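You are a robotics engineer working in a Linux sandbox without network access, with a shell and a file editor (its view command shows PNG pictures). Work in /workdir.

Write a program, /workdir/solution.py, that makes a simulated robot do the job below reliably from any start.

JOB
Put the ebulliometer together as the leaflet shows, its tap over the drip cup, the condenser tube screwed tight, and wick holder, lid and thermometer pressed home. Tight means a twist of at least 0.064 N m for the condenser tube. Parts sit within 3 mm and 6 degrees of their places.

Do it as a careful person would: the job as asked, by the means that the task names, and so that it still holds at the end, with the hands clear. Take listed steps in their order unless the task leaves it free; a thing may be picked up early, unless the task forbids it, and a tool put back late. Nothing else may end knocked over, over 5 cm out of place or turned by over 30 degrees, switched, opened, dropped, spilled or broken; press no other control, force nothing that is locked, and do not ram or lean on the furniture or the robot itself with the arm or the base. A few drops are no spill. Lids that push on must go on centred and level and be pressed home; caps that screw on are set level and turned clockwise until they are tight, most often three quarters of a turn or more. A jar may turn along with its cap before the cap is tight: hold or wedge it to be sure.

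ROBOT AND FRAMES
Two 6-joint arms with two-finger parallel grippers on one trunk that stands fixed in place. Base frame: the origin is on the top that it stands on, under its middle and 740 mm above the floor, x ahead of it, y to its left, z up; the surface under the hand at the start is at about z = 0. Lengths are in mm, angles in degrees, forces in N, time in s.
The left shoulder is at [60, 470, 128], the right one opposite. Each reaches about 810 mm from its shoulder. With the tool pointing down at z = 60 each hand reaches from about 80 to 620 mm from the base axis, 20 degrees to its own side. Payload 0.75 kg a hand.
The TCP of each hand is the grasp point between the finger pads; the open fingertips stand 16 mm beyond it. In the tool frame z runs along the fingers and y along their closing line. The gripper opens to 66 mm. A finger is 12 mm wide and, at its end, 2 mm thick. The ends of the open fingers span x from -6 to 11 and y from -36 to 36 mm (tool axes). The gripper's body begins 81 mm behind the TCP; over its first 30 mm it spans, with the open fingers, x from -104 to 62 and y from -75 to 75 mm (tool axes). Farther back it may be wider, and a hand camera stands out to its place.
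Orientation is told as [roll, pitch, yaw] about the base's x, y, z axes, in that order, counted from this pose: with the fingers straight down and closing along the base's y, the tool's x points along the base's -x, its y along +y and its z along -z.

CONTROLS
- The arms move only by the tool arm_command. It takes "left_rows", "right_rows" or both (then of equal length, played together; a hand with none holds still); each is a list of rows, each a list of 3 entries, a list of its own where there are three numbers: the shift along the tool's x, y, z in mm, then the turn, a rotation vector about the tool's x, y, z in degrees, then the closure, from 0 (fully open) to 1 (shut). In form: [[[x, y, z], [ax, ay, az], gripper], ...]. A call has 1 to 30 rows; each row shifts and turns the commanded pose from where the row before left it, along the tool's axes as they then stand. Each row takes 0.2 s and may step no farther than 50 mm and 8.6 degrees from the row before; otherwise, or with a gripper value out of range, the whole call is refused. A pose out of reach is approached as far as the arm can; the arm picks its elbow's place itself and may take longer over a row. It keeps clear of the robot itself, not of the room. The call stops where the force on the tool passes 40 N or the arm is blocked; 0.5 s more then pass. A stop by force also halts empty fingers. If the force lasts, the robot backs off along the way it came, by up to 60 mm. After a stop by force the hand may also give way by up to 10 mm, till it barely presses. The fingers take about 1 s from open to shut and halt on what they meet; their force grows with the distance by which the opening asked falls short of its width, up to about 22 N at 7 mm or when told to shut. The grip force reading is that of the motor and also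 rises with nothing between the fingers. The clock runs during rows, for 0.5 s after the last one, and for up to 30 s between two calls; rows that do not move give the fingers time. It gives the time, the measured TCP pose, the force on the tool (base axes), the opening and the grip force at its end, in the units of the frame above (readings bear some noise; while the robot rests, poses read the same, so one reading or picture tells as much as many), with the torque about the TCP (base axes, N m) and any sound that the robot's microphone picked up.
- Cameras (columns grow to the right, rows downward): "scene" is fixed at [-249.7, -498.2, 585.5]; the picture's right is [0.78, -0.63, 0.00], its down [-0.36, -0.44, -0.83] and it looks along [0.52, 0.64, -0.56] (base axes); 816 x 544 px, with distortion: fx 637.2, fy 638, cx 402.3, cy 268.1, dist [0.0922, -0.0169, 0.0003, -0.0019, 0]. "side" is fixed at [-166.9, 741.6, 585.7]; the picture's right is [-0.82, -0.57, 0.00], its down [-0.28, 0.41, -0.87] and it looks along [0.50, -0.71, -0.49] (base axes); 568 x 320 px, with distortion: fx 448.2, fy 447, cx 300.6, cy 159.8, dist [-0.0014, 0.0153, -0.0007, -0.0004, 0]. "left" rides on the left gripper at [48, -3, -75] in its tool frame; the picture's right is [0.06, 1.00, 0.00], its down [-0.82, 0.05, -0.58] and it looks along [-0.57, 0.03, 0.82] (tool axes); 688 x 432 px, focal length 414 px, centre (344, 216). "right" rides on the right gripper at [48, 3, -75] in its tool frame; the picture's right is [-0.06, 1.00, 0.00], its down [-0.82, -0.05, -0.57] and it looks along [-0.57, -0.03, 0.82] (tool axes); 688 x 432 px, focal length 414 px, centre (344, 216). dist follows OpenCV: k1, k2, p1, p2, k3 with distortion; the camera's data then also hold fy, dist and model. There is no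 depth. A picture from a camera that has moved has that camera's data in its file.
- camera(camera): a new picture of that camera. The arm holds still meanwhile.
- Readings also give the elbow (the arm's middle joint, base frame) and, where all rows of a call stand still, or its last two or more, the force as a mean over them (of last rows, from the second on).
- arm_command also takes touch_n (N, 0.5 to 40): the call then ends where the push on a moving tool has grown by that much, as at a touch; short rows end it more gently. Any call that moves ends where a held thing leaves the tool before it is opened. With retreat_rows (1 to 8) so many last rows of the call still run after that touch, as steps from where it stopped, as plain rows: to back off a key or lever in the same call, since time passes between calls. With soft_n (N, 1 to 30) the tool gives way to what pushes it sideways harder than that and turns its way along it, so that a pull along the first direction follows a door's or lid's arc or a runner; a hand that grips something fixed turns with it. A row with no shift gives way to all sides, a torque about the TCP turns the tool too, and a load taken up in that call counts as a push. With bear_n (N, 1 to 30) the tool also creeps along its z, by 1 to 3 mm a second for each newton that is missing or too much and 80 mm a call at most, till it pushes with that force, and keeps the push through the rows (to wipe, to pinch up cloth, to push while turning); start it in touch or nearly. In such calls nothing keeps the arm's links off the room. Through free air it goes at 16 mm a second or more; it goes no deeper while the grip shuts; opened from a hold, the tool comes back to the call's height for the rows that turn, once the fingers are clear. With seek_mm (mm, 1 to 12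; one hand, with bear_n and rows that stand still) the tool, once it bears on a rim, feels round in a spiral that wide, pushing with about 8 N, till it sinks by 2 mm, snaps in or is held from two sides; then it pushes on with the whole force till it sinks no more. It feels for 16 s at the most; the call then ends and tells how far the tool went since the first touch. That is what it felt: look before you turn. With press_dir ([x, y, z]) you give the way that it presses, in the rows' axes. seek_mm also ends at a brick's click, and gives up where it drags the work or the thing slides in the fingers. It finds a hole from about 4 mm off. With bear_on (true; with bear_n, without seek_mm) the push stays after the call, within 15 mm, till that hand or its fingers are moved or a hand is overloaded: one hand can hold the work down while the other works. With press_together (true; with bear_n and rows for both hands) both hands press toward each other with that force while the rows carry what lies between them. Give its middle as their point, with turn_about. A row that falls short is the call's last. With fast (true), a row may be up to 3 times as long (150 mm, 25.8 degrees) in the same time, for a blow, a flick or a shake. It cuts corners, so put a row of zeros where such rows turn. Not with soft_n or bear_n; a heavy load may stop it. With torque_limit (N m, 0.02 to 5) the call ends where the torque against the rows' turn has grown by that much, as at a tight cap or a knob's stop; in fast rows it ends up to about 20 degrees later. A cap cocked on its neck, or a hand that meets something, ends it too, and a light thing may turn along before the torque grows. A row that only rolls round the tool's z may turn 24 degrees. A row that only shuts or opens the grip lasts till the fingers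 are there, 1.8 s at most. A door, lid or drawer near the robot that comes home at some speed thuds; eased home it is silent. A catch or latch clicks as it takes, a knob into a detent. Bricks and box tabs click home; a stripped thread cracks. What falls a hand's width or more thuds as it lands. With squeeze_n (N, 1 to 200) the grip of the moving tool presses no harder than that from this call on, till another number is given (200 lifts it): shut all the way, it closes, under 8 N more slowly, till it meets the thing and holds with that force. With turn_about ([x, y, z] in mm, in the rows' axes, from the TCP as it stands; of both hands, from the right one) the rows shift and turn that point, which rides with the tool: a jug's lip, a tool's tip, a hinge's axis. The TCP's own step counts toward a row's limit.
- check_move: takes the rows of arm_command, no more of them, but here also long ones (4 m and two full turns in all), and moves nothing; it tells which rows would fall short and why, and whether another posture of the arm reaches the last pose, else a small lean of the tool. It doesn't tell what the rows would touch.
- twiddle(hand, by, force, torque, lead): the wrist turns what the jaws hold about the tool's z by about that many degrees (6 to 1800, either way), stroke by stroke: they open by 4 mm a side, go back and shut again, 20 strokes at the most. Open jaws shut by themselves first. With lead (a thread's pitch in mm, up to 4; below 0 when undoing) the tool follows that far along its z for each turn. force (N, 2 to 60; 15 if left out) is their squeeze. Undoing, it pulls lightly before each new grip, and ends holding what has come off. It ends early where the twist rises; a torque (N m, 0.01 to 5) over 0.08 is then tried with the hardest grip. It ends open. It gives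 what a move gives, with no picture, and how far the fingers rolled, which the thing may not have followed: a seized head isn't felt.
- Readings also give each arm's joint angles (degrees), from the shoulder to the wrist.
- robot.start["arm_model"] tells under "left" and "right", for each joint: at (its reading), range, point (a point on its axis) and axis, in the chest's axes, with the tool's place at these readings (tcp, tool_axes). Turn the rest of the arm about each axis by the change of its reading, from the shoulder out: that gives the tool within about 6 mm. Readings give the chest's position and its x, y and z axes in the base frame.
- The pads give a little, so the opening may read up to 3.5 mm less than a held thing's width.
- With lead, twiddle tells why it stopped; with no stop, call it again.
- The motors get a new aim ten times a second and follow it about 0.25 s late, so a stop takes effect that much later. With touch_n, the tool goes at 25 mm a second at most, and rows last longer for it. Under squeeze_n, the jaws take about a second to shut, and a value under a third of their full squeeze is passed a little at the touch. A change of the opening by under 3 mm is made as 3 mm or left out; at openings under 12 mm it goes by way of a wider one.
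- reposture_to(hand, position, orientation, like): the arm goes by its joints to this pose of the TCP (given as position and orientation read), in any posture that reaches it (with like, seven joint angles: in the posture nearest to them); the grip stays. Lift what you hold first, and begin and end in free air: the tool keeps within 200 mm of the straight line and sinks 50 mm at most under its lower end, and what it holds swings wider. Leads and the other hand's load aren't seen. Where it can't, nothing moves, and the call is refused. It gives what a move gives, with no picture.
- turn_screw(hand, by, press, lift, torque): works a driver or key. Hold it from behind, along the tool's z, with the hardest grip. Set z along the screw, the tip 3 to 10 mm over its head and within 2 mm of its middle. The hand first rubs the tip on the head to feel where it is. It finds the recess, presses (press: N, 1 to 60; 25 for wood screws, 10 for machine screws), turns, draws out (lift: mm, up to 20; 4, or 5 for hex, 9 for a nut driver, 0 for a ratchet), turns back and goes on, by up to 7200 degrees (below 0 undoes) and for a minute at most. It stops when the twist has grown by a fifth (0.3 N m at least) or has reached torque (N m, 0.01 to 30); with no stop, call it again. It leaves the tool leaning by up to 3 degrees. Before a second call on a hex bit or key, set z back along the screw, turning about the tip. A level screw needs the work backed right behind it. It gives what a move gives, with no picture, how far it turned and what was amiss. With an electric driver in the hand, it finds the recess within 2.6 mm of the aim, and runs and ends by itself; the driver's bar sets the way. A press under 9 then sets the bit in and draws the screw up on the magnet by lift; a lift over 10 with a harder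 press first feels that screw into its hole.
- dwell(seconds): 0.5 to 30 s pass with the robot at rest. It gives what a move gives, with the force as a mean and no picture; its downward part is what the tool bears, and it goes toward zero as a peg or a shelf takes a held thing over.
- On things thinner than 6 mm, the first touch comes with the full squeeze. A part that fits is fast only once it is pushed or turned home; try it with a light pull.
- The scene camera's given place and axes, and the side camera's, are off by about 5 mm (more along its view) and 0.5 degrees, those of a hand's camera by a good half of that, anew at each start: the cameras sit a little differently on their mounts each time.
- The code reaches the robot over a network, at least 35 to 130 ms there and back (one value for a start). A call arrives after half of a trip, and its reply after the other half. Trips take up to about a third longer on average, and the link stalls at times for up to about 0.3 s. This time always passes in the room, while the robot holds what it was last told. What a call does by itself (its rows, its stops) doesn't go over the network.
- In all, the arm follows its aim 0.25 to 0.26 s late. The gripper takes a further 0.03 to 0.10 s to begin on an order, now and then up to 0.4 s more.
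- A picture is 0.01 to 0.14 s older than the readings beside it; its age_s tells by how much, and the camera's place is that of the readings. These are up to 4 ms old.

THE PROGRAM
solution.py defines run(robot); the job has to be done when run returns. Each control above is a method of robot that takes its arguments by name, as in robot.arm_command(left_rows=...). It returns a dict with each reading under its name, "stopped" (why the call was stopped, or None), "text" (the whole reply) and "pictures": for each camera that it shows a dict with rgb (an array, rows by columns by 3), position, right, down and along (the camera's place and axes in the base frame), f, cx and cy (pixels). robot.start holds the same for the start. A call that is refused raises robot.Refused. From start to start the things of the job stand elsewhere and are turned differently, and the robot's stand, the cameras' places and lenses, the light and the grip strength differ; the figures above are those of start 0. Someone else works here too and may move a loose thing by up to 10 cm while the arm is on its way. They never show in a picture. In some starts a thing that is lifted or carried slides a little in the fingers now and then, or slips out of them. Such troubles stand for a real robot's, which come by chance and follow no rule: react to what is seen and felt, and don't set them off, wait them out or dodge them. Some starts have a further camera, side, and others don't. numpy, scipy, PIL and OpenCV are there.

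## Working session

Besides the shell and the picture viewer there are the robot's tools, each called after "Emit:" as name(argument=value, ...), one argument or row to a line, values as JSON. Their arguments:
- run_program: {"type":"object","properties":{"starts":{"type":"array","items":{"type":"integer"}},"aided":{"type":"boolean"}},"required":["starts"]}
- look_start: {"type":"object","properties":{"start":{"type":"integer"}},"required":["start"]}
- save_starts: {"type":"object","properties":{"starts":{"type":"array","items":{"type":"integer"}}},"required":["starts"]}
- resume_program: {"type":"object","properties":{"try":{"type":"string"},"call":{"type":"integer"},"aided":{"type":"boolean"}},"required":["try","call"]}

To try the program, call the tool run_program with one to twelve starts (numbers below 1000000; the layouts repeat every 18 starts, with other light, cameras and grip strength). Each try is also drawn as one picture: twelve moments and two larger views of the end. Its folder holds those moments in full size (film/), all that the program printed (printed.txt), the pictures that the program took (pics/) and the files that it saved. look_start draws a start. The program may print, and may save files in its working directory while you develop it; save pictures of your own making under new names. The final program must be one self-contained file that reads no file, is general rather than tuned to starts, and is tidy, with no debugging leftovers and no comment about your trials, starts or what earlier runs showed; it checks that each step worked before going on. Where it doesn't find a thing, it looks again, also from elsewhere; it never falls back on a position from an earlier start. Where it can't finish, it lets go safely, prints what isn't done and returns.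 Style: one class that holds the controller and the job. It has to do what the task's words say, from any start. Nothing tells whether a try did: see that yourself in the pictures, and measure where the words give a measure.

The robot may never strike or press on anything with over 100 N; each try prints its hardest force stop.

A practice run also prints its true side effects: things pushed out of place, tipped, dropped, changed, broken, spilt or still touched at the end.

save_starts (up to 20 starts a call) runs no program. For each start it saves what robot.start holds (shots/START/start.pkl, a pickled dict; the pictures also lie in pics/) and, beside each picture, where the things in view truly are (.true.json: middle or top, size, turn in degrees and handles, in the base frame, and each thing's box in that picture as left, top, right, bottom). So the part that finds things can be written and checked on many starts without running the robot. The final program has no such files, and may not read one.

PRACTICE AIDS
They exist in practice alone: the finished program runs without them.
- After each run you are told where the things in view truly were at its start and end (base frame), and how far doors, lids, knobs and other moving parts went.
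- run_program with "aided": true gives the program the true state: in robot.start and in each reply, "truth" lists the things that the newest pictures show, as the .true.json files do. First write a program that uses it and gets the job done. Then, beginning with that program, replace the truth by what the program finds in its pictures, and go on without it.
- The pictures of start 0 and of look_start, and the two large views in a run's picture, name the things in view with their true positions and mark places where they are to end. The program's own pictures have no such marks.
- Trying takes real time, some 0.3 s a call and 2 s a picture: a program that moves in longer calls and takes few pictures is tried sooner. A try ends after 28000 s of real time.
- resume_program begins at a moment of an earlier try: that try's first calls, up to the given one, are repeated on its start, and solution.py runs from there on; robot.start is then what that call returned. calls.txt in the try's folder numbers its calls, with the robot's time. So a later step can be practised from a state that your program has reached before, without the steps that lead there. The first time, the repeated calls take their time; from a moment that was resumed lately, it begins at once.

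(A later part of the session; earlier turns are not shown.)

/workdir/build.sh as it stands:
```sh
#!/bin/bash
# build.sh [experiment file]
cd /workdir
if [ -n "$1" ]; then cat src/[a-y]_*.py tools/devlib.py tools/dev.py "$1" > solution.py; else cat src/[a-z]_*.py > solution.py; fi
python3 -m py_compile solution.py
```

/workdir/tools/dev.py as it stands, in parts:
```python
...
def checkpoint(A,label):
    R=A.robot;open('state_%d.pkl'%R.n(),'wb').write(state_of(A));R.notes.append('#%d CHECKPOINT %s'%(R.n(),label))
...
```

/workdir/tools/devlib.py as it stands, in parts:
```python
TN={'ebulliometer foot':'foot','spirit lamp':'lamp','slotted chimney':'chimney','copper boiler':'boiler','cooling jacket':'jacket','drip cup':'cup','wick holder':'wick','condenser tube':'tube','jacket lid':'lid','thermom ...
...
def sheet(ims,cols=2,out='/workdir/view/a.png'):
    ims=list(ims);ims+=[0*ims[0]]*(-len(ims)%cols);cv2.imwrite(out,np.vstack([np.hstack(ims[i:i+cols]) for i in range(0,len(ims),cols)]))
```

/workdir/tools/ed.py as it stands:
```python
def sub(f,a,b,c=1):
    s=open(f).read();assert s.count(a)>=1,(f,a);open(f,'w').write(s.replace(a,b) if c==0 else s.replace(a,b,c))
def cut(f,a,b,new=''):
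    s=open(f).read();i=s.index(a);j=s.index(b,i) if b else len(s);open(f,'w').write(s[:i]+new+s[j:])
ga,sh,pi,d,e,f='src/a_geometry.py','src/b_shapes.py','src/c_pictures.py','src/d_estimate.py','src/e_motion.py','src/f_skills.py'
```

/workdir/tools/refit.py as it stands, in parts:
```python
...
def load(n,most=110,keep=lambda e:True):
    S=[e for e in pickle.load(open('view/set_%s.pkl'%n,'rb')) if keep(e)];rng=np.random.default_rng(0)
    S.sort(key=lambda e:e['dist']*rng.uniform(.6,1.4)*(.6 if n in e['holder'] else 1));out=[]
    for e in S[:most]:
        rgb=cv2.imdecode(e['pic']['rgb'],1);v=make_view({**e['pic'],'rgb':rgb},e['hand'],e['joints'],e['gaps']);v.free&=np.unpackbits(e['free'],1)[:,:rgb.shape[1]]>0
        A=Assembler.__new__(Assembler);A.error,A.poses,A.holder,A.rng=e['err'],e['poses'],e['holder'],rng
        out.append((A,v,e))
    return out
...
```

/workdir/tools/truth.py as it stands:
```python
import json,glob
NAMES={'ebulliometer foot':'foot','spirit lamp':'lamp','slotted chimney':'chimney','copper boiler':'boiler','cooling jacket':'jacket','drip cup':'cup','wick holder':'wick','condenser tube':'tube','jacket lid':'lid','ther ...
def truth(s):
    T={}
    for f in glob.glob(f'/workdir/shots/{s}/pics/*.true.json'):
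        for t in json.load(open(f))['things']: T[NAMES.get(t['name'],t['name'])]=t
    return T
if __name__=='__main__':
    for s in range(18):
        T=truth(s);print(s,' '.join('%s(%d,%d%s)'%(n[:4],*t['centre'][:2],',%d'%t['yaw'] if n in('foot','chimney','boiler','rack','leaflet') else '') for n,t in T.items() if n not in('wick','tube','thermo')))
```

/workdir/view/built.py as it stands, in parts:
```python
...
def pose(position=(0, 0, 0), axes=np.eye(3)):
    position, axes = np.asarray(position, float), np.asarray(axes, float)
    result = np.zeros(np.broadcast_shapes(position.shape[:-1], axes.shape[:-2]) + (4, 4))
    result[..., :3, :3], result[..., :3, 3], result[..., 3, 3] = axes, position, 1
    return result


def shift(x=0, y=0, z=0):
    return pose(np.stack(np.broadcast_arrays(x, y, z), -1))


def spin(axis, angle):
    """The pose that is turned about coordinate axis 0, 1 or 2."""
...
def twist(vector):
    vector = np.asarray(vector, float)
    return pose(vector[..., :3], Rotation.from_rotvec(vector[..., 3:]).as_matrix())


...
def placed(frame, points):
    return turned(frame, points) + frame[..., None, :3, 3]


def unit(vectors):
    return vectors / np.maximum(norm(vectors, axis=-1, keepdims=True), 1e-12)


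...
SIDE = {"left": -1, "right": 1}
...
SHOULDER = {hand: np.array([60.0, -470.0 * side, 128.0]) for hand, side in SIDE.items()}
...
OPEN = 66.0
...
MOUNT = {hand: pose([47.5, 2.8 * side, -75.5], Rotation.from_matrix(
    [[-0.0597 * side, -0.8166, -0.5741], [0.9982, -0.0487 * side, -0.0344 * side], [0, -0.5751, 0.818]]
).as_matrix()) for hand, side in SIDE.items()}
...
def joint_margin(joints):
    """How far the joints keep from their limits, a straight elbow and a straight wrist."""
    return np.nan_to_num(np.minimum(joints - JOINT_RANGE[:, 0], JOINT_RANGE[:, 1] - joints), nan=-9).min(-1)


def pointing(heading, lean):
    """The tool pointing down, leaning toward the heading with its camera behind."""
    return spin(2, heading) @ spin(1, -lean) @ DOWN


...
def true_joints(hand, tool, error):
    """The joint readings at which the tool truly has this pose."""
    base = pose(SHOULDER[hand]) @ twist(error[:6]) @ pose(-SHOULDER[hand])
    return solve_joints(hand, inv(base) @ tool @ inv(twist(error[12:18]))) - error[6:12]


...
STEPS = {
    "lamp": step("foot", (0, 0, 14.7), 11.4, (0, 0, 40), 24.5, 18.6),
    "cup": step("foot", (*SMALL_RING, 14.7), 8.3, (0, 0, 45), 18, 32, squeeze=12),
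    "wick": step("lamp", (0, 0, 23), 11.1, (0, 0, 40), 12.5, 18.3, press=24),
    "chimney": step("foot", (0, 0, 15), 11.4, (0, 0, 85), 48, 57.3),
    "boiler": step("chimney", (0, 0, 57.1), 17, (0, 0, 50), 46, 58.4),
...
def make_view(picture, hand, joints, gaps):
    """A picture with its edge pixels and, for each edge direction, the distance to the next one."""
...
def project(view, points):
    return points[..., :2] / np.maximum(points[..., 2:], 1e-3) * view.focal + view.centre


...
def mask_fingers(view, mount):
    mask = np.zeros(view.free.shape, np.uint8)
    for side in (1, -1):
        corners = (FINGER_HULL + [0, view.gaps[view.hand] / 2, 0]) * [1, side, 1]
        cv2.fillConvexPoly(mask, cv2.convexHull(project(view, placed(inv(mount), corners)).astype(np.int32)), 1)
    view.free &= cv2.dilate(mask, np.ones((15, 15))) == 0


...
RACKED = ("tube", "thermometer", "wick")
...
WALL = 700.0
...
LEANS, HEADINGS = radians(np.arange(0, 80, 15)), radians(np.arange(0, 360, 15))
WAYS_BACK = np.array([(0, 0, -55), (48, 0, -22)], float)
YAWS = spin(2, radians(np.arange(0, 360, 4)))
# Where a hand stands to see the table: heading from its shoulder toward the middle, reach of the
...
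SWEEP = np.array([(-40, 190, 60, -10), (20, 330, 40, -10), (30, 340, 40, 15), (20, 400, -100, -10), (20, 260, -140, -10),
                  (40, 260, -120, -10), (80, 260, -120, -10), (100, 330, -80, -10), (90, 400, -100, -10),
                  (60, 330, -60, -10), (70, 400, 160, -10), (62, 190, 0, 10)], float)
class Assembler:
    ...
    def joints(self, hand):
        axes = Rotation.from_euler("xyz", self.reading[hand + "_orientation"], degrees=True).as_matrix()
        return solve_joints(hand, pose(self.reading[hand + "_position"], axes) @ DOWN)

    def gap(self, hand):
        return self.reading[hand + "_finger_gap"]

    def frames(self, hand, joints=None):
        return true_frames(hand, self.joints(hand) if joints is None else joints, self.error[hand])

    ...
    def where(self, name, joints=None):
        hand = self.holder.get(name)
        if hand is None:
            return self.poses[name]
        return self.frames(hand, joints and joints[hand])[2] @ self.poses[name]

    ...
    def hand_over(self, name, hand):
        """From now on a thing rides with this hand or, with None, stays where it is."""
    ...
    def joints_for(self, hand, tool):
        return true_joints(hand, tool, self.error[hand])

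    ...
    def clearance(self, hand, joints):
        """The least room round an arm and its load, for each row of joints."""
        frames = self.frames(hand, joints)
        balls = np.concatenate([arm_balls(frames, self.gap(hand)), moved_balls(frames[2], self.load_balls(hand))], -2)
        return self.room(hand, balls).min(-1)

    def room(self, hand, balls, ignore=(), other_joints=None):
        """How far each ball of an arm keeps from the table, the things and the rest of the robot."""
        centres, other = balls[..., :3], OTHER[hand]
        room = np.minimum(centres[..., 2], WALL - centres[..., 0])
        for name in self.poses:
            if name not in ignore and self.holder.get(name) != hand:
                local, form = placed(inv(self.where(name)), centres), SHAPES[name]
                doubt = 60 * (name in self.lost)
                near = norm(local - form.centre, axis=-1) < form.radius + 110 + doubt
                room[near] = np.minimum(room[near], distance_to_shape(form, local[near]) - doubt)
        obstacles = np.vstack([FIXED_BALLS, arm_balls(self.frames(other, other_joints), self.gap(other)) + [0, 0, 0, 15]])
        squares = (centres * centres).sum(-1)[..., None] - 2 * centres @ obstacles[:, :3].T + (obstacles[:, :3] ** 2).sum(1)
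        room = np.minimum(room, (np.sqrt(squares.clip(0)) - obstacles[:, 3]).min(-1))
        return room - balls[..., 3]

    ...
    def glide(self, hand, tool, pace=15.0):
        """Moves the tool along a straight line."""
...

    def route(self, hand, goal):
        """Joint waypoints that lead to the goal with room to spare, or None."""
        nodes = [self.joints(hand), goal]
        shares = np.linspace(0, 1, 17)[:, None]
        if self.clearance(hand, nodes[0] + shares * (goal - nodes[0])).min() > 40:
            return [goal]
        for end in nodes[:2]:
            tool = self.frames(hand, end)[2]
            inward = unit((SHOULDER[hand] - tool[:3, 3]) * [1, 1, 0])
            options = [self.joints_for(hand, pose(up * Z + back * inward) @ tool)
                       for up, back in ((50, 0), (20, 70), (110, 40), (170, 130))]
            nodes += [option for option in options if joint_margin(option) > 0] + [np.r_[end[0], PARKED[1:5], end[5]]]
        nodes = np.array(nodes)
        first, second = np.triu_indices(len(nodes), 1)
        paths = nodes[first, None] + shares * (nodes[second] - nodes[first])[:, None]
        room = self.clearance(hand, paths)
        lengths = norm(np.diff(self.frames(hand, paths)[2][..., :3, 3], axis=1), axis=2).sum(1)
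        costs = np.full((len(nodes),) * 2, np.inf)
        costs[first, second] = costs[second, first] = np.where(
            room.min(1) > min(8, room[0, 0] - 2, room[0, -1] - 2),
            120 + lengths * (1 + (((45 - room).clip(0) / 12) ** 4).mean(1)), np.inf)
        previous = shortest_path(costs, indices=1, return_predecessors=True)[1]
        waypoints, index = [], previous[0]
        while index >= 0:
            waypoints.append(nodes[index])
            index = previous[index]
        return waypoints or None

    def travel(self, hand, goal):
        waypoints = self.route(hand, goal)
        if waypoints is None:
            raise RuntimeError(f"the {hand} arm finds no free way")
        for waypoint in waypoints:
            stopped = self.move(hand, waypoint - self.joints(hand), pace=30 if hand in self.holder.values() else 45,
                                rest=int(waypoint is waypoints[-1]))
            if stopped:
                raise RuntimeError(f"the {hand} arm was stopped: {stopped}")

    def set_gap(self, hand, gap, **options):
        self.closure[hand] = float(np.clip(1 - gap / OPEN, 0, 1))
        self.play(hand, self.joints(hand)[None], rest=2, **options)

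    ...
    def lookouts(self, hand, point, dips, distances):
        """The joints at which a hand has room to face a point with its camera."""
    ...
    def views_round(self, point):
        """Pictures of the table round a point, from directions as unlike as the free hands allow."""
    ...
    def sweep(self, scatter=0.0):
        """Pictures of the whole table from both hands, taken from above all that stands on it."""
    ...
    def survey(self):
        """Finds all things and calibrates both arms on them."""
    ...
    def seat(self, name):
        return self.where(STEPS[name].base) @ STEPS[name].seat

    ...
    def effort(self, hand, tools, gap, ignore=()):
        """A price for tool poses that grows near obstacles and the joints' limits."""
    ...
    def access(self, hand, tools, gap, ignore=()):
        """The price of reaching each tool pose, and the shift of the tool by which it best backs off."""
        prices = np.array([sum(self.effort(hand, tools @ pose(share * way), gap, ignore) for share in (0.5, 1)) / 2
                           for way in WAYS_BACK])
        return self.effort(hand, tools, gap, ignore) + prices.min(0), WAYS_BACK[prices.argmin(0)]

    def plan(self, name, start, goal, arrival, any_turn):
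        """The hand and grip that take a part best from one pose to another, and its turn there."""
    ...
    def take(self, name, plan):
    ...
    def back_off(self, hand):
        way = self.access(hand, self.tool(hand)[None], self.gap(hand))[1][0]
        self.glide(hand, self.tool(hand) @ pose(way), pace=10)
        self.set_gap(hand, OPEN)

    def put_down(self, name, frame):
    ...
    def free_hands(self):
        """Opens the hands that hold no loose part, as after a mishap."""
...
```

View /workdir/view/a.png

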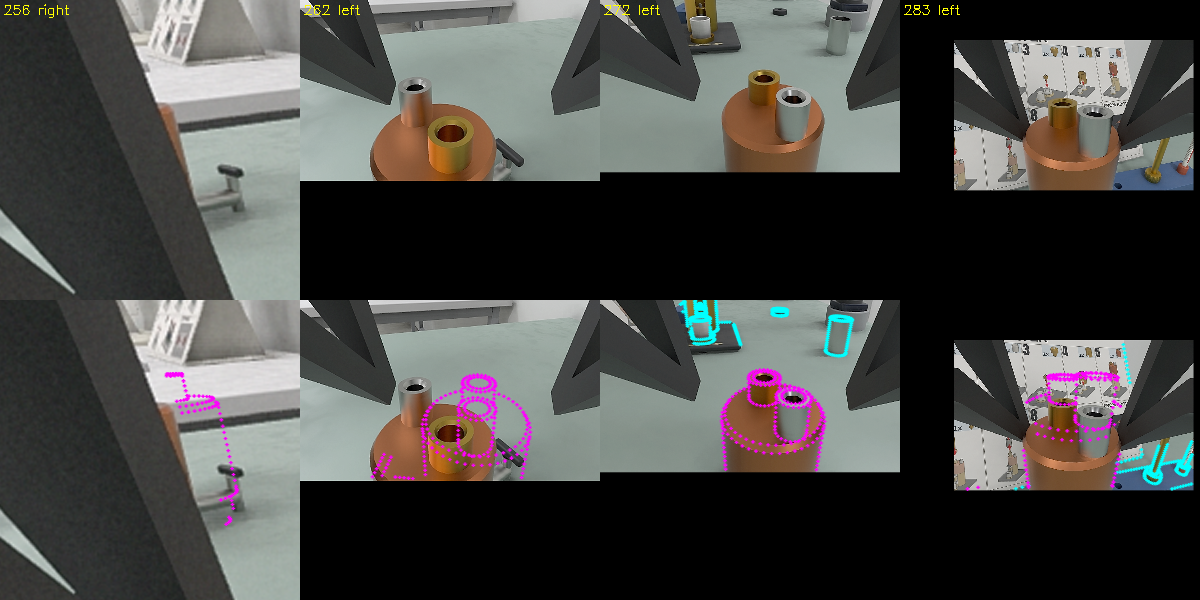

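```bash
cd /workdir && export OMP_NUM_THREADS=1 && rm -rf view/src_ctx4 && cp -r src view/src_ctx4 && cat > /tmp/e.py <<'E'
exec(open('tools/ed.py').read())
sub(e,'''        room = np.minimum(centres[..., 2], WALL - centres[..., 0])
''','''        behind_trunk = np.hypot((centres[..., 0] + 0.33 * centres[..., 2]).clip(0), centres[..., 1])
        room = np.min([centres[..., 2], WALL - centres[..., 0], behind_trunk], 0)
''')
sub(e,'''    def route(self, hand, goal):
        """Joint waypoints that lead to the goal with room to spare, or None."""''','''    def route(self, hand, goal, detours=0):
        """Joint waypoints that lead to the goal with room to spare, or None. So many random
        postures near each end are tried as well."""''')
sub(e,'''            options = [self.joints_for(hand, pose(up * Z + back * inward) @ tool)
                       for up, back in ((50, 0), (20, 70), (110, 40), (170, 130))]
''','''            options = [self.joints_for(hand, pose(up * Z + back * inward) @ tool)
                       for up, back in ((50, 0), (20, 70), (110, 40), (170, 130))]
            if detours:
                near = end + self.rng.normal(size=(6 * detours, 6)) * self.rng.uniform(0.05, 0.4, (6 * detours, 1))
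                options += list(near[(joint_margin(near) > 0) & (self.clearance(hand, near) > 20)][:detours])
''')
sub(e,'''        waypoints = self.route(hand, goal)
        if waypoints is None:''','''        if np.isnan(goal).any():
            raise RuntimeError(f"the place is out of the {hand} arm's reach")
        waypoints = self.route(hand, goal) or self.route(hand, goal, 12)
        if waypoints is None:''')
sub(f,'''        way = self.access(hand, self.tool(hand)[None], self.gap(hand))[1][0]
        self.glide(hand, self.tool(hand) @ pose(way), pace=10)
        self.set_gap(hand, OPEN)
''','''        """Draws the loose fingers away, by the way that has most room, and opens them."""
        paths = [self.tool(hand) @ pose([way / 2, way]) for way in WAYS_OUT]
        paths = [path for path in paths if joint_margin(self.joints_for(hand, path[-1])) > -0.05]
        if paths:
            self.glide(hand, min(paths, key=lambda path: self.effort(hand, path, self.gap(hand)).sum())[-1], pace=10)
        self.set_gap(hand, OPEN)
''')
sub(d,'''WAYS_BACK = np.array([(0, 0, -55), (48, 0, -22)], float)
''','''WAYS_OUT = np.array([(0, 0, -55), (48, 0, -22), (-48, 0, -22)], float)
WAYS_IN = WAYS_OUT[:2]  # from these the hand's camera sees what is to be gripped
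''')
sub(f,'WAYS_BACK','WAYS_IN',0)
sub(f,'''"""The price of reaching each tool pose, and the shift of the tool by which it best backs off."""''','''"""The price of reaching each tool pose, and the shift of the tool from which it is best reached."""''')
E
python3 /tmp/e.py; cat > /tmp/a.py <<'E'
exec(open('tools/core.py').read())
rd,err,poses,holder=pickle.load(open('view/stuck21.pkl','rb'))
A=Assembler(SimpleNamespace(start=rd));A.error,A.poses,A.holder=err,poses,holder
print(A.clearance('left',A.joints('left')[None]))
o=A.lookouts('left',A.seat('wick')[:3,3],(14,27,42),(170,220,290,380));print(np.degrees(o[:,0]).round())
# sweep clearance
for hand,side in SIDE.items():
  out=[]
  for heading, reach, twirl, lean in SWEEP:
    tool = (pose(SHOULDER[hand] * [1, 1, 0]) @ spin(2, side * radians(heading)) @ shift(reach, 0, 300) @ pointing(side * radians(twirl), radians(lean)))
    g=true_joints(hand,tool,np.zeros(24));A.poses={};out.append(A.clearance(hand,g[None])[0].round())
  print(out)
E
python3 /tmp/a.py
```

```text
[-34.69]
[59. 67. 60. 50. 71. 65. 54. 74. 66. 76. 72. 66. 57. 79. 75. 70. 62. 83. 81. 78. 72. 88. 88. 80. 77. 71. 85. 84. 82. 79. 88. 88. 88. 91.]
[np.float64(90.0), np.float64(94.0), np.float64(94.0), np.float64(93.0), np.float64(92.0), np.float64(92.0), np.float64(92.0), np.float64(70.0), np.float64(85.0), np.float64(94.0), np.float64(94.0), np.float64(85.0)]
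[np.float64(89.0), np.float64(95.0), np.float64(95.0), np.float64(95.0), np.float64(91.0), np.float64(92.0), np.float64(93.0), np.float64(56.0), np.float64(77.0), np.float64(95.0), np.float64(95.0), np.float64(85.0)]
```

```bash
cd /workdir && cat > exp/drops.py <<'E'
def experiment(A,R):
    A.survey();A.drawing=2;checkpoint(A,'survey');rng=np.random.default_rng(int(abs(R.start['left_position'][0])*10))
    for n in STEPS:
        try:
            A.subject=n;A.free_hands()
            if n not in A.poses: continue
            w=A.where(n);plan=A.plan(n,w,shift(z=60)@w,shift(z=5),False)
            if plan.price==np.inf: continue
            A.take(n,plan);h=plan.hand
            for k in range(30):
                up=rng.uniform(0,110);d=unit((A.where('foot')-A.where(n))[:3,3]*[1,1,0])*rng.uniform(0,.8)*up+np.r_[rng.normal(size=2)*(25 if n in RACKED else 5),0]
                t=pose(d+up*Z)@A.tool(h)@twist(np.r_[0,0,0,radians(rng.normal(size=3)*6)]);g=A.joints_for(h,t)
                if joint_margin(g)>0 and A.clearance(h,g[None])[0]>15 and A.route(h,g): A.travel(h,g);break
            w=A.where(n);A.hand_over(n,None);A.set_gap(h,OPEN);A.lost.add(n)
            R.dwell(seconds=2)
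            checkpoint(A,'dropped '+n);A.views_round(w[:3,3]*[1,1,0]);checkpoint(A,'seen '+n)
            t=R.truth[n];print(n,'from',w[:3,3],'to',t['centre'],'tilt',t['tilt'],'moved %.0f'%norm(t['centre'][:2]-w[:2,3]))
            A.lost.discard(n);A.poses.pop(n)
        except (RuntimeError,R.Refused) as x:
            print(n,'TROUBLE',x);A.lost.discard(n)
    A.sweep();checkpoint(A,'end')
E
./build.sh exp/drops.py
```

```text
(no output)
```

Emit:
run_program(
  starts=[0,1,2,5,7,8,10,13],
  aided=true,
)

```text
start 0: the program ran to its end; ended at 624 s after 327 calls; force stops 1, the hardest at 45 N; side effects: none; picture: runs/019_start0/film.png
truly, at the start (base frame, mm): ebulliometer foot middle [296.0, 75.0, 13.0], turned -175.0 degrees; spirit lamp middle [57.0, 181.0, 17.0], turned 129.0 degrees; slotted chimney middle [184.0, 220.0, 38.0], turned 87.0 degrees; copper boiler middle [430.0, 406.0, 47.0], turned 84.0 degrees; cooling jacket middle [424.0, -185.0, 31.0], turned 99.0 degrees; drip cup middle [170.0, 126.0, 19.0], turned -131.0 degrees; wick holder middle [297.0, -74.0, 38.0], turned -87.0 degrees; condenser tube middle [300.0, -139.0, 74.0], turned -87.0 degrees; jacket lid middle [150.0, -221.0, 7.0], turned -138.0 degrees; thermometer middle [304.0, -204.0, 105.0], turned -87.0 degrees; thermometer holder middle [300.0, -139.0, 17.0], turned -87.0 degrees; ebulliometer leaflet middle [518.0, 74.0, 133.0], turned -87.0 degrees
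truly, at the end (base frame, mm): ebulliometer foot middle [296.0, 75.0, 13.0], turned -175.0 degrees; spirit lamp middle [140.0, 116.0, 17.0], turned 116.0 degrees; slotted chimney middle [194.0, 67.0, 28.0], turned 165.0 degrees; copper boiler middle [388.0, 299.0, 38.0], turned 116.0 degrees; cooling jacket middle [333.0, 25.0, 33.0], turned 143.0 degrees; drip cup middle [355.0, -384.0, 16.0], turned 147.0 degrees; wick holder middle [293.0, -99.0, 44.0], turned -173.0 degrees; condenser tube middle [370.0, -54.0, 10.0], turned 148.0 degrees; jacket lid middle [160.0, -196.0, 7.0], turned -151.0 degrees; thermometer middle [334.0, -88.0, 23.0], turned -145.0 degrees; thermometer holder middle [300.0, -142.0, 17.0], turned -87.0 degrees
lamp from [126.1 152.4 152.7] to [139.0, 123.0, 17.0] tilt 0 moved 32
cup from [193.7 126.2  77.8] to [211.0, 54.0, 16.0] tilt 88 moved 74
wick from [292.9 -72.2 126.3] to [293.0, -95.0, 44.0] tilt 69 moved 23
chimney from [212.  197.8 132. ] to [194.0, 67.0, 28.0] tilt 90 moved 132
boiler from [383.1 390.1 139. ] to [388.0, 299.0, 38.0] tilt 90 moved 91
tube from [ 342.1 -120.4  125.7] to [367.0, -56.0, 10.0] tilt 95 moved 69
jacket from [ 382.5 -113.5  134.8] to [334.0, 25.0, 33.0] tilt 90 moved 147
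lid from [ 161.9 -189.7  102.5] to [160.0, -196.0, 7.0] tilt 0 moved 7
thermometer from [ 331.1 -187.   142.1] to [334.0, -88.0, 23.0] tilt 77 moved 99

start 1: the program ran to its end; ended at 587 s after 298 calls; force stops 0; side effects: none; picture: runs/019_start1/film.png
truly, at the start (base frame, mm): ebulliometer foot middle [266.0, -19.0, 13.0], turned -29.0 degrees; spirit lamp middle [238.0, 314.0, 17.0], turned -177.0 degrees; slotted chimney middle [199.0, 225.0, 38.0], turned 56.0 degrees; copper boiler middle [352.0, 179.0, 47.0], turned -91.0 degrees; cooling jacket middle [101.0, -90.0, 31.0], turned -5.0 degrees; drip cup middle [443.0, 99.0, 19.0], turned -134.0 degrees; wick holder middle [377.0, -225.0, 38.0], turned -85.0 degrees; condenser tube middle [383.0, -289.0, 74.0], turned -85.0 degrees; jacket lid middle [426.0, -133.0, 7.0], turned -74.0 degrees; thermometer middle [389.0, -354.0, 105.0], turned -85.0 degrees; thermometer holder middle [383.0, -289.0, 17.0], turned -85.0 degrees; ebulliometer leaflet middle [598.0, 13.0, 133.0], turned -94.0 degrees
truly, at the end (base frame, mm): ebulliometer foot middle [266.0, -19.0, 13.0], turned -29.0 degrees; spirit lamp middle [241.0, 286.0, 17.0], turned 177.0 degrees; slotted chimney middle [115.0, 265.0, 28.0], turned 48.0 degrees; copper boiler middle [471.0, 97.0, 46.0], turned -132.0 degrees; cooling jacket middle [131.0, -75.0, 18.0], turned -10.0 degrees; drip cup middle [470.0, 5.0, 19.0], turned -130.0 degrees; wick holder middle [286.0, -168.0, 10.0], turned -101.0 degrees; condenser tube middle [493.0, -204.0, 10.0], turned 34.0 degrees; jacket lid middle [368.0, -88.0, 7.0], turned -72.0 degrees; thermometer middle [311.0, -449.0, 6.0], turned -63.0 degrees; thermometer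 holder middle [380.0, -291.0, 17.0], turned -84.0 degrees
lamp from [236.4 286.7 128.1] to [241.0, 286.0, 17.0] tilt 0 moved 5
cup TROUBLE the cup is not where it was
wick from [ 343.1 -179.   151.2] to [286.0, -168.0, 10.0] tilt 90 moved 58
chimney from [189.2 207.1  86.4] to [115.0, 265.0, 28.0] tilt 90 moved 94
boiler from [357.5 161.7  55.2] to [471.0, 97.0, 46.0] tilt 90 moved 131
tube from [ 361.9 -245.9  125.2] to [493.0, -204.0, 10.0] tilt 95 moved 138
jacket from [119.7 -84.  117.7] to [131.0, -75.0, 18.0] tilt 90 moved 14
lid from [363.1 -83.8 132.7] to [368.0, -88.0, 7.0] tilt 0 moved 6
thermometer from [ 403.2 -397.    93.7] to [311.0, -449.0, 6.0] tilt 92 moved 106

start 2: the program ran to its end; ended at 655 s after 342 calls; force stops 0; side effects: eb lamp on the floor; eb lamp broken; picture: runs/019_start2/film.png
truly, at the start (base frame, mm): ebulliometer foot middle [268.0, 20.0, 13.0], turned 107.0 degrees; spirit lamp middle [69.0, 301.0, 17.0], turned 177.0 degrees; slotted chimney middle [422.0, 172.0, 38.0], turned -158.0 degrees; copper boiler middle [287.0, 284.0, 47.0], turned 26.0 degrees; cooling jacket middle [360.0, -239.0, 31.0], turned 179.0 degrees; drip cup middle [54.0, 71.0, 19.0], turned -73.0 degrees; wick holder middle [269.0, -177.0, 38.0], turned -80.0 degrees; condenser tube middle [280.0, -241.0, 74.0], turned -80.0 degrees; jacket lid middle [59.0, -190.0, 7.0], turned -15.0 degrees; thermometer middle [292.0, -305.0, 105.0], turned -80.0 degrees; thermometer holder middle [280.0, -241.0, 17.0], turned -80.0 degrees; ebulliometer leaflet middle [584.0, -80.0, 133.0], turned -91.0 degrees
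truly, at the end (base frame, mm): ebulliometer foot middle [268.0, 20.0, 13.0], turned 107.0 degrees; spirit lamp middle [-208.0, 498.0, -721.0], turned 117.0 degrees; slotted chimney middle [442.0, 279.0, 28.0], turned 16.0 degrees; copper boiler middle [139.0, 215.0, 26.0], turned -107.0 degrees; cooling jacket middle [429.0, -284.0, 18.0], turned -129.0 degrees; drip cup middle [20.0, 68.0, 15.0], turned -66.0 degrees; wick holder middle [214.0, -156.0, 10.0], turned -61.0 degrees; condenser tube middle [352.0, -164.0, 10.0], turned 132.0 degrees; jacket lid middle [168.0, -159.0, 7.0], turned -9.0 degrees; thermometer middle [286.0, -309.0, 39.0], turned 9.0 degrees; thermometer holder middle [279.0, -243.0, 17.0], turned -80.0 degrees
lamp from [ 53.8 313.8 129.8] to [-208.0, 498.0, -721.0] tilt 90 moved 320
cup from [45.4 89.3 51.4] to [20.0, 68.0, 15.0] tilt 88 moved 33
wick from [ 249.2 -130.3  154.5] to [214.0, -156.0, 10.0] tilt 90 moved 44
chimney from [395.6 182.   81.8] to [442.0, 279.0, 28.0] tilt 90 moved 108
boiler from [256.1 248.9 126.5] to [139.0, 215.0, 26.0] tilt 90 moved 122
tube from [ 299.5 -220.8  104.7] to [352.0, -164.0, 10.0] tilt 95 moved 77
jacket from [ 353.6 -219.8   80. ] to [429.0, -284.0, 18.0] tilt 90 moved 99
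lid from [  65.3 -179.1   95.2] to [168.0, -159.0, 7.0] tilt 0 moved 105
thermometer from [ 290.1 -206.   157.2] to [286.0, -309.0, 39.0] tilt 93 moved 103

start 5: the program ran to its end; ended at 619 s after 331 calls; force stops 0; side effects: none; picture: runs/019_start5/film.png
truly, at the start (base frame, mm): ebulliometer foot middle [201.0, 195.0, 13.0], turned -144.0 degrees; spirit lamp middle [162.0, -1.0, 17.0], turned -122.0 degrees; slotted chimney middle [382.0, 187.0, 38.0], turned -94.0 degrees; copper boiler middle [366.0, 303.0, 47.0], turned -90.0 degrees; cooling jacket middle [386.0, 43.0, 31.0], turned 161.0 degrees; drip cup middle [279.0, 340.0, 19.0], turned 14.0 degrees; wick holder middle [355.0, -49.0, 38.0], turned -108.0 degrees; condenser tube middle [335.0, -110.0, 74.0], turned -108.0 degrees; jacket lid middle [159.0, -236.0, 7.0], turned 103.0 degrees; thermometer middle [315.0, -172.0, 105.0], turned -108.0 degrees; thermometer holder middle [335.0, -110.0, 17.0], turned -108.0 degrees; ebulliometer leaflet middle [598.0, 204.0, 133.0], turned -92.0 degrees
truly, at the end (base frame, mm): ebulliometer foot middle [201.0, 195.0, 13.0], turned -144.0 degrees; spirit lamp middle [50.0, -87.0, 16.0], turned 1.0 degrees; slotted chimney middle [410.0, 202.0, 28.0], turned -124.0 degrees; copper boiler middle [319.0, 270.0, 47.0], turned -101.0 degrees; cooling jacket middle [75.0, 49.0, 18.0], turned 2.0 degrees; drip cup middle [285.0, 372.0, 16.0], turned -22.0 degrees; wick holder middle [507.0, -88.0, 10.0], turned -89.0 degrees; condenser tube middle [290.0, -122.0, 31.0], turned 16.0 degrees; jacket lid middle [169.0, -235.0, 7.0], turned 105.0 degrees; thermometer middle [182.0, -127.0, 6.0], turned -107.0 degrees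; thermometer holder middle [335.0, -110.0, 17.0], turned -108.0 degrees
lamp from [160.4  10.2  98.3] to [50.0, -87.0, 16.0] tilt 122 moved 147
cup from [265.9 334.9 122.1] to [285.0, 372.0, 16.0] tilt 88 moved 42
wick from [354.2 -72.8  84.6] to [507.0, -88.0, 10.0] tilt 63 moved 154
chimney from [373.1 202.4 110.7] to [410.0, 202.0, 28.0] tilt 90 moved 37
boiler from [371.2 300.   51.7] to [319.0, 270.0, 47.0] tilt 0 moved 60
tube from [264.4 -83.2 180. ] to [290.0, -121.0, 31.0] tilt 59 moved 46
jacket from [387.   53.2 129.1] to [75.0, 49.0, 18.0] tilt 90 moved 312
lid from [ 167.5 -236.5   64.4] to [169.0, -235.0, 7.0] tilt 0 moved 2
thermometer from [ 286.8 -159.6  132.4] to [182.0, -127.0, 6.0] tilt 92 moved 110

start 7: the program ran to its end; ended at 613 s after 311 calls; force stops 0; side effects: none; picture: runs/019_start7/film.png
truly, at the start (base frame, mm): ebulliometer foot middle [291.0, -119.0, 13.0], turned 55.0 degrees; spirit lamp middle [258.0, 271.0, 17.0], turned 46.0 degrees; slotted chimney middle [111.0, 23.0, 38.0], turned 50.0 degrees; copper boiler middle [274.0, 51.0, 47.0], turned 5.0 degrees; cooling jacket middle [97.0, -179.0, 31.0], turned 28.0 degrees; drip cup middle [354.0, 120.0, 19.0], turned -27.0 degrees; wick holder middle [390.0, -298.0, 38.0], turned -86.0 degrees; condenser tube middle [394.0, -363.0, 74.0], turned -86.0 degrees; jacket lid middle [73.0, -106.0, 7.0], turned 126.0 degrees; thermometer middle [399.0, -428.0, 105.0], turned -86.0 degrees; thermometer holder middle [394.0, -363.0, 17.0], turned -86.0 degrees; ebulliometer leaflet middle [583.0, -83.0, 133.0], turned -80.0 degrees
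truly, at the end (base frame, mm): ebulliometer foot middle [291.0, -119.0, 13.0], turned 55.0 degrees; spirit lamp middle [230.0, 233.0, 16.0], turned -177.0 degrees; slotted chimney middle [70.0, 43.0, 28.0], turned 48.0 degrees; copper boiler middle [276.0, 56.0, 47.0], turned 10.0 degrees; cooling jacket middle [142.0, -173.0, 31.0], turned 19.0 degrees; drip cup middle [396.0, 84.0, 16.0], turned -107.0 degrees; wick holder middle [408.0, -298.0, 44.0], turned -119.0 degrees; condenser tube middle [409.0, -306.0, 57.0], turned -70.0 degrees; jacket lid middle [129.0, -56.0, 7.0], turned 147.0 degrees; thermometer middle [295.0, -408.0, 21.0], turned -116.0 degrees; thermometer holder middle [393.0, -364.0, 17.0], turned -86.0 degrees
lamp from [264.8 260.2  75. ] to [230.0, 233.0, 16.0] tilt 122 moved 44
cup from [354.6 106.9  52.5] to [396.0, 84.0, 16.0] tilt 88 moved 47
wick from [ 391.3 -294.    80.6] to [406.0, -304.0, 44.0] tilt 90 moved 18
chimney from [111.3  14.4  56.9] to [70.0, 43.0, 28.0] tilt 90 moved 50
boiler from [275.2  72.3  50.5] to [276.0, 56.0, 47.0] tilt 0 moved 16
tube from [ 384.1 -369.9  160.6] to [409.0, -306.0, 57.0] tilt 73 moved 69
jacket from [ 146.1 -166.1  147.6] to [142.0, -173.0, 31.0] tilt 0 moved 8
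lid from [  85.1 -104.3   70.7] to [129.0, -56.0, 7.0] tilt 180 moved 65
thermometer from [ 391.4 -436.6   96.6] to [295.0, -408.0, 21.0] tilt 101 moved 101

start 8: the program ran to its end; ended at 623 s after 321 calls; force stops 0; side effects: none; picture: runs/019_start8/film.png
truly, at the start (base frame, mm): ebulliometer foot middle [208.0, -5.0, 13.0], turned -133.0 degrees; spirit lamp middle [394.0, 98.0, 17.0], turned 54.0 degrees; slotted chimney middle [83.0, 255.0, 38.0], turned -33.0 degrees; copper boiler middle [372.0, 250.0, 47.0], turned -84.0 degrees; cooling jacket middle [38.0, -261.0, 31.0], turned 50.0 degrees; drip cup middle [230.0, 344.0, 19.0], turned -46.0 degrees; wick holder middle [357.0, -116.0, 38.0], turned -71.0 degrees; condenser tube middle [379.0, -177.0, 74.0], turned -71.0 degrees; jacket lid middle [261.0, -240.0, 7.0], turned 69.0 degrees; thermometer middle [401.0, -238.0, 105.0], turned -71.0 degrees; thermometer holder middle [379.0, -177.0, 17.0], turned -71.0 degrees; ebulliometer leaflet middle [572.0, 0.0, 133.0], turned -83.0 degrees
truly, at the end (base frame, mm): ebulliometer foot middle [208.0, -5.0, 13.0], turned -133.0 degrees; spirit lamp middle [376.0, 74.0, 19.0], turned 148.0 degrees; slotted chimney middle [101.0, 182.0, 29.0], turned 13.0 degrees; copper boiler middle [453.0, 318.0, 43.0], turned -34.0 degrees; cooling jacket middle [-11.0, -313.0, 31.0], turned 55.0 degrees; drip cup middle [231.0, 383.0, 16.0], turned -2.0 degrees; wick holder middle [266.0, -92.0, 10.0], turned -89.0 degrees; condenser tube middle [451.0, -122.0, 10.0], turned -25.0 degrees; jacket lid middle [252.0, -204.0, 7.0], turned -146.0 degrees; thermometer middle [306.0, -327.0, 6.0], turned 39.0 degrees; thermometer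 holder middle [378.0, -178.0, 17.0], turned -70.0 degrees
lamp from [371.2  82.5 151.7] to [376.0, 74.0, 19.0] tilt 90 moved 10
cup from [225.8 337.2  55.7] to [231.0, 383.0, 16.0] tilt 88 moved 46
wick from [283.9 -96.  111.3] to [266.0, -92.0, 10.0] tilt 63 moved 18
chimney from [ 79.2 231.9  67.4] to [101.0, 182.0, 29.0] tilt 90 moved 54
boiler from [395.6 255.3  65.4] to [453.0, 318.0, 43.0] tilt 90 moved 85
tube from [ 413.2 -172.4  138. ] to [451.0, -122.0, 10.0] tilt 95 moved 63
jacket from [  39.7 -276.8   75.2] to [-11.0, -313.0, 31.0] tilt 0 moved 62
lid from [ 256.  -199.   148.6] to [252.0, -204.0, 7.0] tilt 180 moved 6
thermometer from [ 376.  -189.3  144.3] to [306.0, -327.0, 6.0] tilt 92 moved 154

start 10: the program ran to its end; ended at 617 s after 335 calls; force stops 0; side effects: none; picture: runs/019_start10/film.png
truly, at the start (base frame, mm): ebulliometer foot middle [209.0, -12.0, 13.0], turned -78.0 degrees; spirit lamp middle [139.0, -154.0, 17.0], turned -45.0 degrees; slotted chimney middle [206.0, 252.0, 38.0], turned -92.0 degrees; copper boiler middle [361.0, 270.0, 47.0], turned 107.0 degrees; cooling jacket middle [296.0, -211.0, 31.0], turned -161.0 degrees; drip cup middle [397.0, 169.0, 19.0], turned -96.0 degrees; wick holder middle [405.0, -125.0, 38.0], turned -101.0 degrees; condenser tube middle [393.0, -189.0, 74.0], turned -101.0 degrees; jacket lid middle [346.0, -35.0, 7.0], turned -87.0 degrees; thermometer middle [381.0, -252.0, 105.0], turned -101.0 degrees; thermometer holder middle [393.0, -189.0, 17.0], turned -101.0 degrees; ebulliometer leaflet middle [565.0, 62.0, 133.0], turned -94.0 degrees
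truly, at the end (base frame, mm): ebulliometer foot middle [209.0, -12.0, 13.0], turned -78.0 degrees; spirit lamp middle [149.0, -152.0, 17.0], turned -65.0 degrees; slotted chimney middle [52.0, 256.0, 28.0], turned 93.0 degrees; copper boiler middle [143.0, 159.0, 38.0], turned -13.0 degrees; cooling jacket middle [305.0, -142.0, 18.0], turned 163.0 degrees; drip cup middle [371.0, 73.0, 19.0], turned -98.0 degrees; wick holder middle [354.0, -121.0, 10.0], turned -128.0 degrees; condenser tube middle [383.0, -198.0, 86.0], turned -109.0 degrees; jacket lid middle [303.0, -28.0, 16.0], turned -105.0 degrees; thermometer middle [424.0, -189.0, 6.0], turned 160.0 degrees; thermometer holder middle [391.0, -190.0, 17.0], turned -101.0 degrees
lamp from [ 137.7 -142.3  101.1] to [149.0, -152.0, 17.0] tilt 0 moved 15
cup from [349.8 125.4 118.4] to [371.0, 73.0, 19.0] tilt 0 moved 56
wick from [ 348.8 -132.6   95.3] to [354.0, -121.0, 10.0] tilt 63 moved 13
chimney from [192.9 189.5 132.4] to [52.0, 256.0, 28.0] tilt 90 moved 156
boiler from [313.7 232.9  95.2] to [143.0, 159.0, 38.0] tilt 90 moved 186
tube from [ 378.5 -198.2  127.1] to [383.0, -198.0, 86.0] tilt 0 moved 4
jacket from [ 285.4 -181.5  100.6] to [305.0, -142.0, 18.0] tilt 90 moved 44
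lid from [332.2 -36.3  76.1] to [303.0, -28.0, 16.0] tilt 153 moved 30
thermometer from [ 404.6 -269.8  108.5] to [424.0, -189.0, 6.0] tilt 92 moved 83

start 13: the program ran to its end; ended at 524 s after 277 calls; force stops 0; side effects: none; picture: runs/019_start13/film.png
truly, at the start (base frame, mm): ebulliometer foot middle [181.0, -122.0, 13.0], turned 73.0 degrees; spirit lamp middle [163.0, 40.0, 17.0], turned -149.0 degrees; slotted chimney middle [214.0, 261.0, 38.0], turned 157.0 degrees; copper boiler middle [374.0, 17.0, 47.0], turned -165.0 degrees; cooling jacket middle [227.0, -448.0, 31.0], turned 134.0 degrees; drip cup middle [458.0, 177.0, 19.0], turned 153.0 degrees; wick holder middle [384.0, -194.0, 38.0], turned -106.0 degrees; condenser tube middle [366.0, -257.0, 74.0], turned -106.0 degrees; jacket lid middle [288.0, 6.0, 7.0], turned -109.0 degrees; thermometer middle [348.0, -319.0, 105.0], turned -106.0 degrees; thermometer holder middle [366.0, -257.0, 17.0], turned -106.0 degrees; ebulliometer leaflet middle [632.0, -149.0, 133.0], turned -100.0 degrees
truly, at the end (base frame, mm): ebulliometer foot middle [181.0, -122.0, 13.0], turned 73.0 degrees; spirit lamp middle [157.0, 91.0, 17.0], turned -144.0 degrees; slotted chimney middle [270.0, 233.0, 28.0], turned -117.0 degrees; copper boiler middle [262.0, 66.0, 26.0], turned -92.0 degrees; cooling jacket middle [258.0, -594.0, 18.0], turned 117.0 degrees; drip cup middle [436.0, 151.0, 19.0], turned 159.0 degrees; wick holder middle [337.0, -185.0, 10.0], turned 65.0 degrees; condenser tube middle [448.0, -275.0, 10.0], turned -109.0 degrees; jacket lid middle [272.0, -32.0, 7.0], turned -94.0 degrees; thermometer middle [350.0, -201.0, 6.0], turned 161.0 degrees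; thermometer holder middle [366.0, -258.0, 17.0], turned -106.0 degrees
lamp TROUBLE the lamp is not where it was
cup from [446.4 156.6  80.5] to [436.0, 151.0, 19.0] tilt 0 moved 12
wick from [ 332.4 -224.   154.7] to [326.0, -214.0, 10.0] tilt 90 moved 12
chimney from [206.2 259.7  50.4] to [270.0, 233.0, 28.0] tilt 90 moved 69
boiler from [368.   -2.6  61.5] to [262.0, 53.0, 32.0] tilt 90 moved 120
tube from [ 377.6 -258.2   69.4] to [448.0, -275.0, 10.0] tilt 95 moved 72
jacket from [ 222.  -447.5   64.1] to [258.0, -594.0, 18.0] tilt 90 moved 151
lid TROUBLE the lid is not where it was
thermometer from [ 316.5 -334.6  101.7] to [350.0, -201.0, 6.0] tilt 92 moved 138
```

```bash
cd /workdir && export OMP_NUM_THREADS=1 && cat > tools/dropset.py <<'E'
exec(open('tools/core.py').read())
import re
def cases(run='019'):
    for d in sorted(glob.glob('/workdir/runs/%s_*'%run)):
        L=pickle.load(open(d+'/log.pkl','rb'));txt=open(d+'/notes.txt').read()
        for a,n,b in re.findall(r'#(\d+) CHECKPOINT dropped (\w+)\n(?:.*\n)*?#(\d+) CHECKPOINT seen',txt):
            yield d,L,n,int(a),int(b)
def load(d,L,n,a,b):
    A=Assembler(SimpleNamespace(start=L[0][2]));vars(A).update(pickle.load(open(f'{d}/state_{b}.pkl','rb')));V=[];T=None
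    for k,x,r in L[a:b+1]:
        if 'left_position' in r and k!='camera': A.reading=r
        if k=='camera':
            p=dict(r['pictures'][x['camera']]);p['rgb']=cv2.imdecode(p['rgb'],1)
            v=make_view(p,x['camera'],{s:A.joints(s) for s in SIDE},{s:A.gap(s) for s in SIDE});mask_fingers(v,MOUNT[v.hand]@twist(A.error[v.hand][18:]));v.rgb=p['rgb'];V.append(v)
        for t in r.get('truth') or []:
            if TN.get(t['name'])==n: T=t
    return A,V,T
E
cat > /tmp/a.py <<'E'
exec(open('tools/dropset.py').read())
ims=[]
for d,L,n,a,b in cases():
    if (n,d[-2:].strip('t')) in [('lid','7'),('lid','8'),('jacket','1'),('jacket','2'),('chimney','1'),('chimney','8'),('boiler','2'),('boiler','8'),('lamp','8'),('cup','2'),('wick','1'),('tube','1')]:
        A,V,T=load(d,L,n,a,b)
        for v in (V+V)[:4]:
            p=placed(inv(A.frames(v.hand,v.joints[v.hand])[3]),np.array([T['centre']]))[0];u=project(v,p);sc=160/(2*max(T['size'])*.7*v.focal/p[2])
            ims.append(cv2.warpAffine((255*(v.rgb[...,::-1]/255.)**.6).astype(np.uint8),np.array([[-sc,0,80+sc*u[0]],[0,-sc,80+sc*u[1]]]),(160,160),flags=cv2.INTER_CUBIC))
sheet(ims,8)
E
python3 /tmp/a.py
```

```text
(no output)
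```

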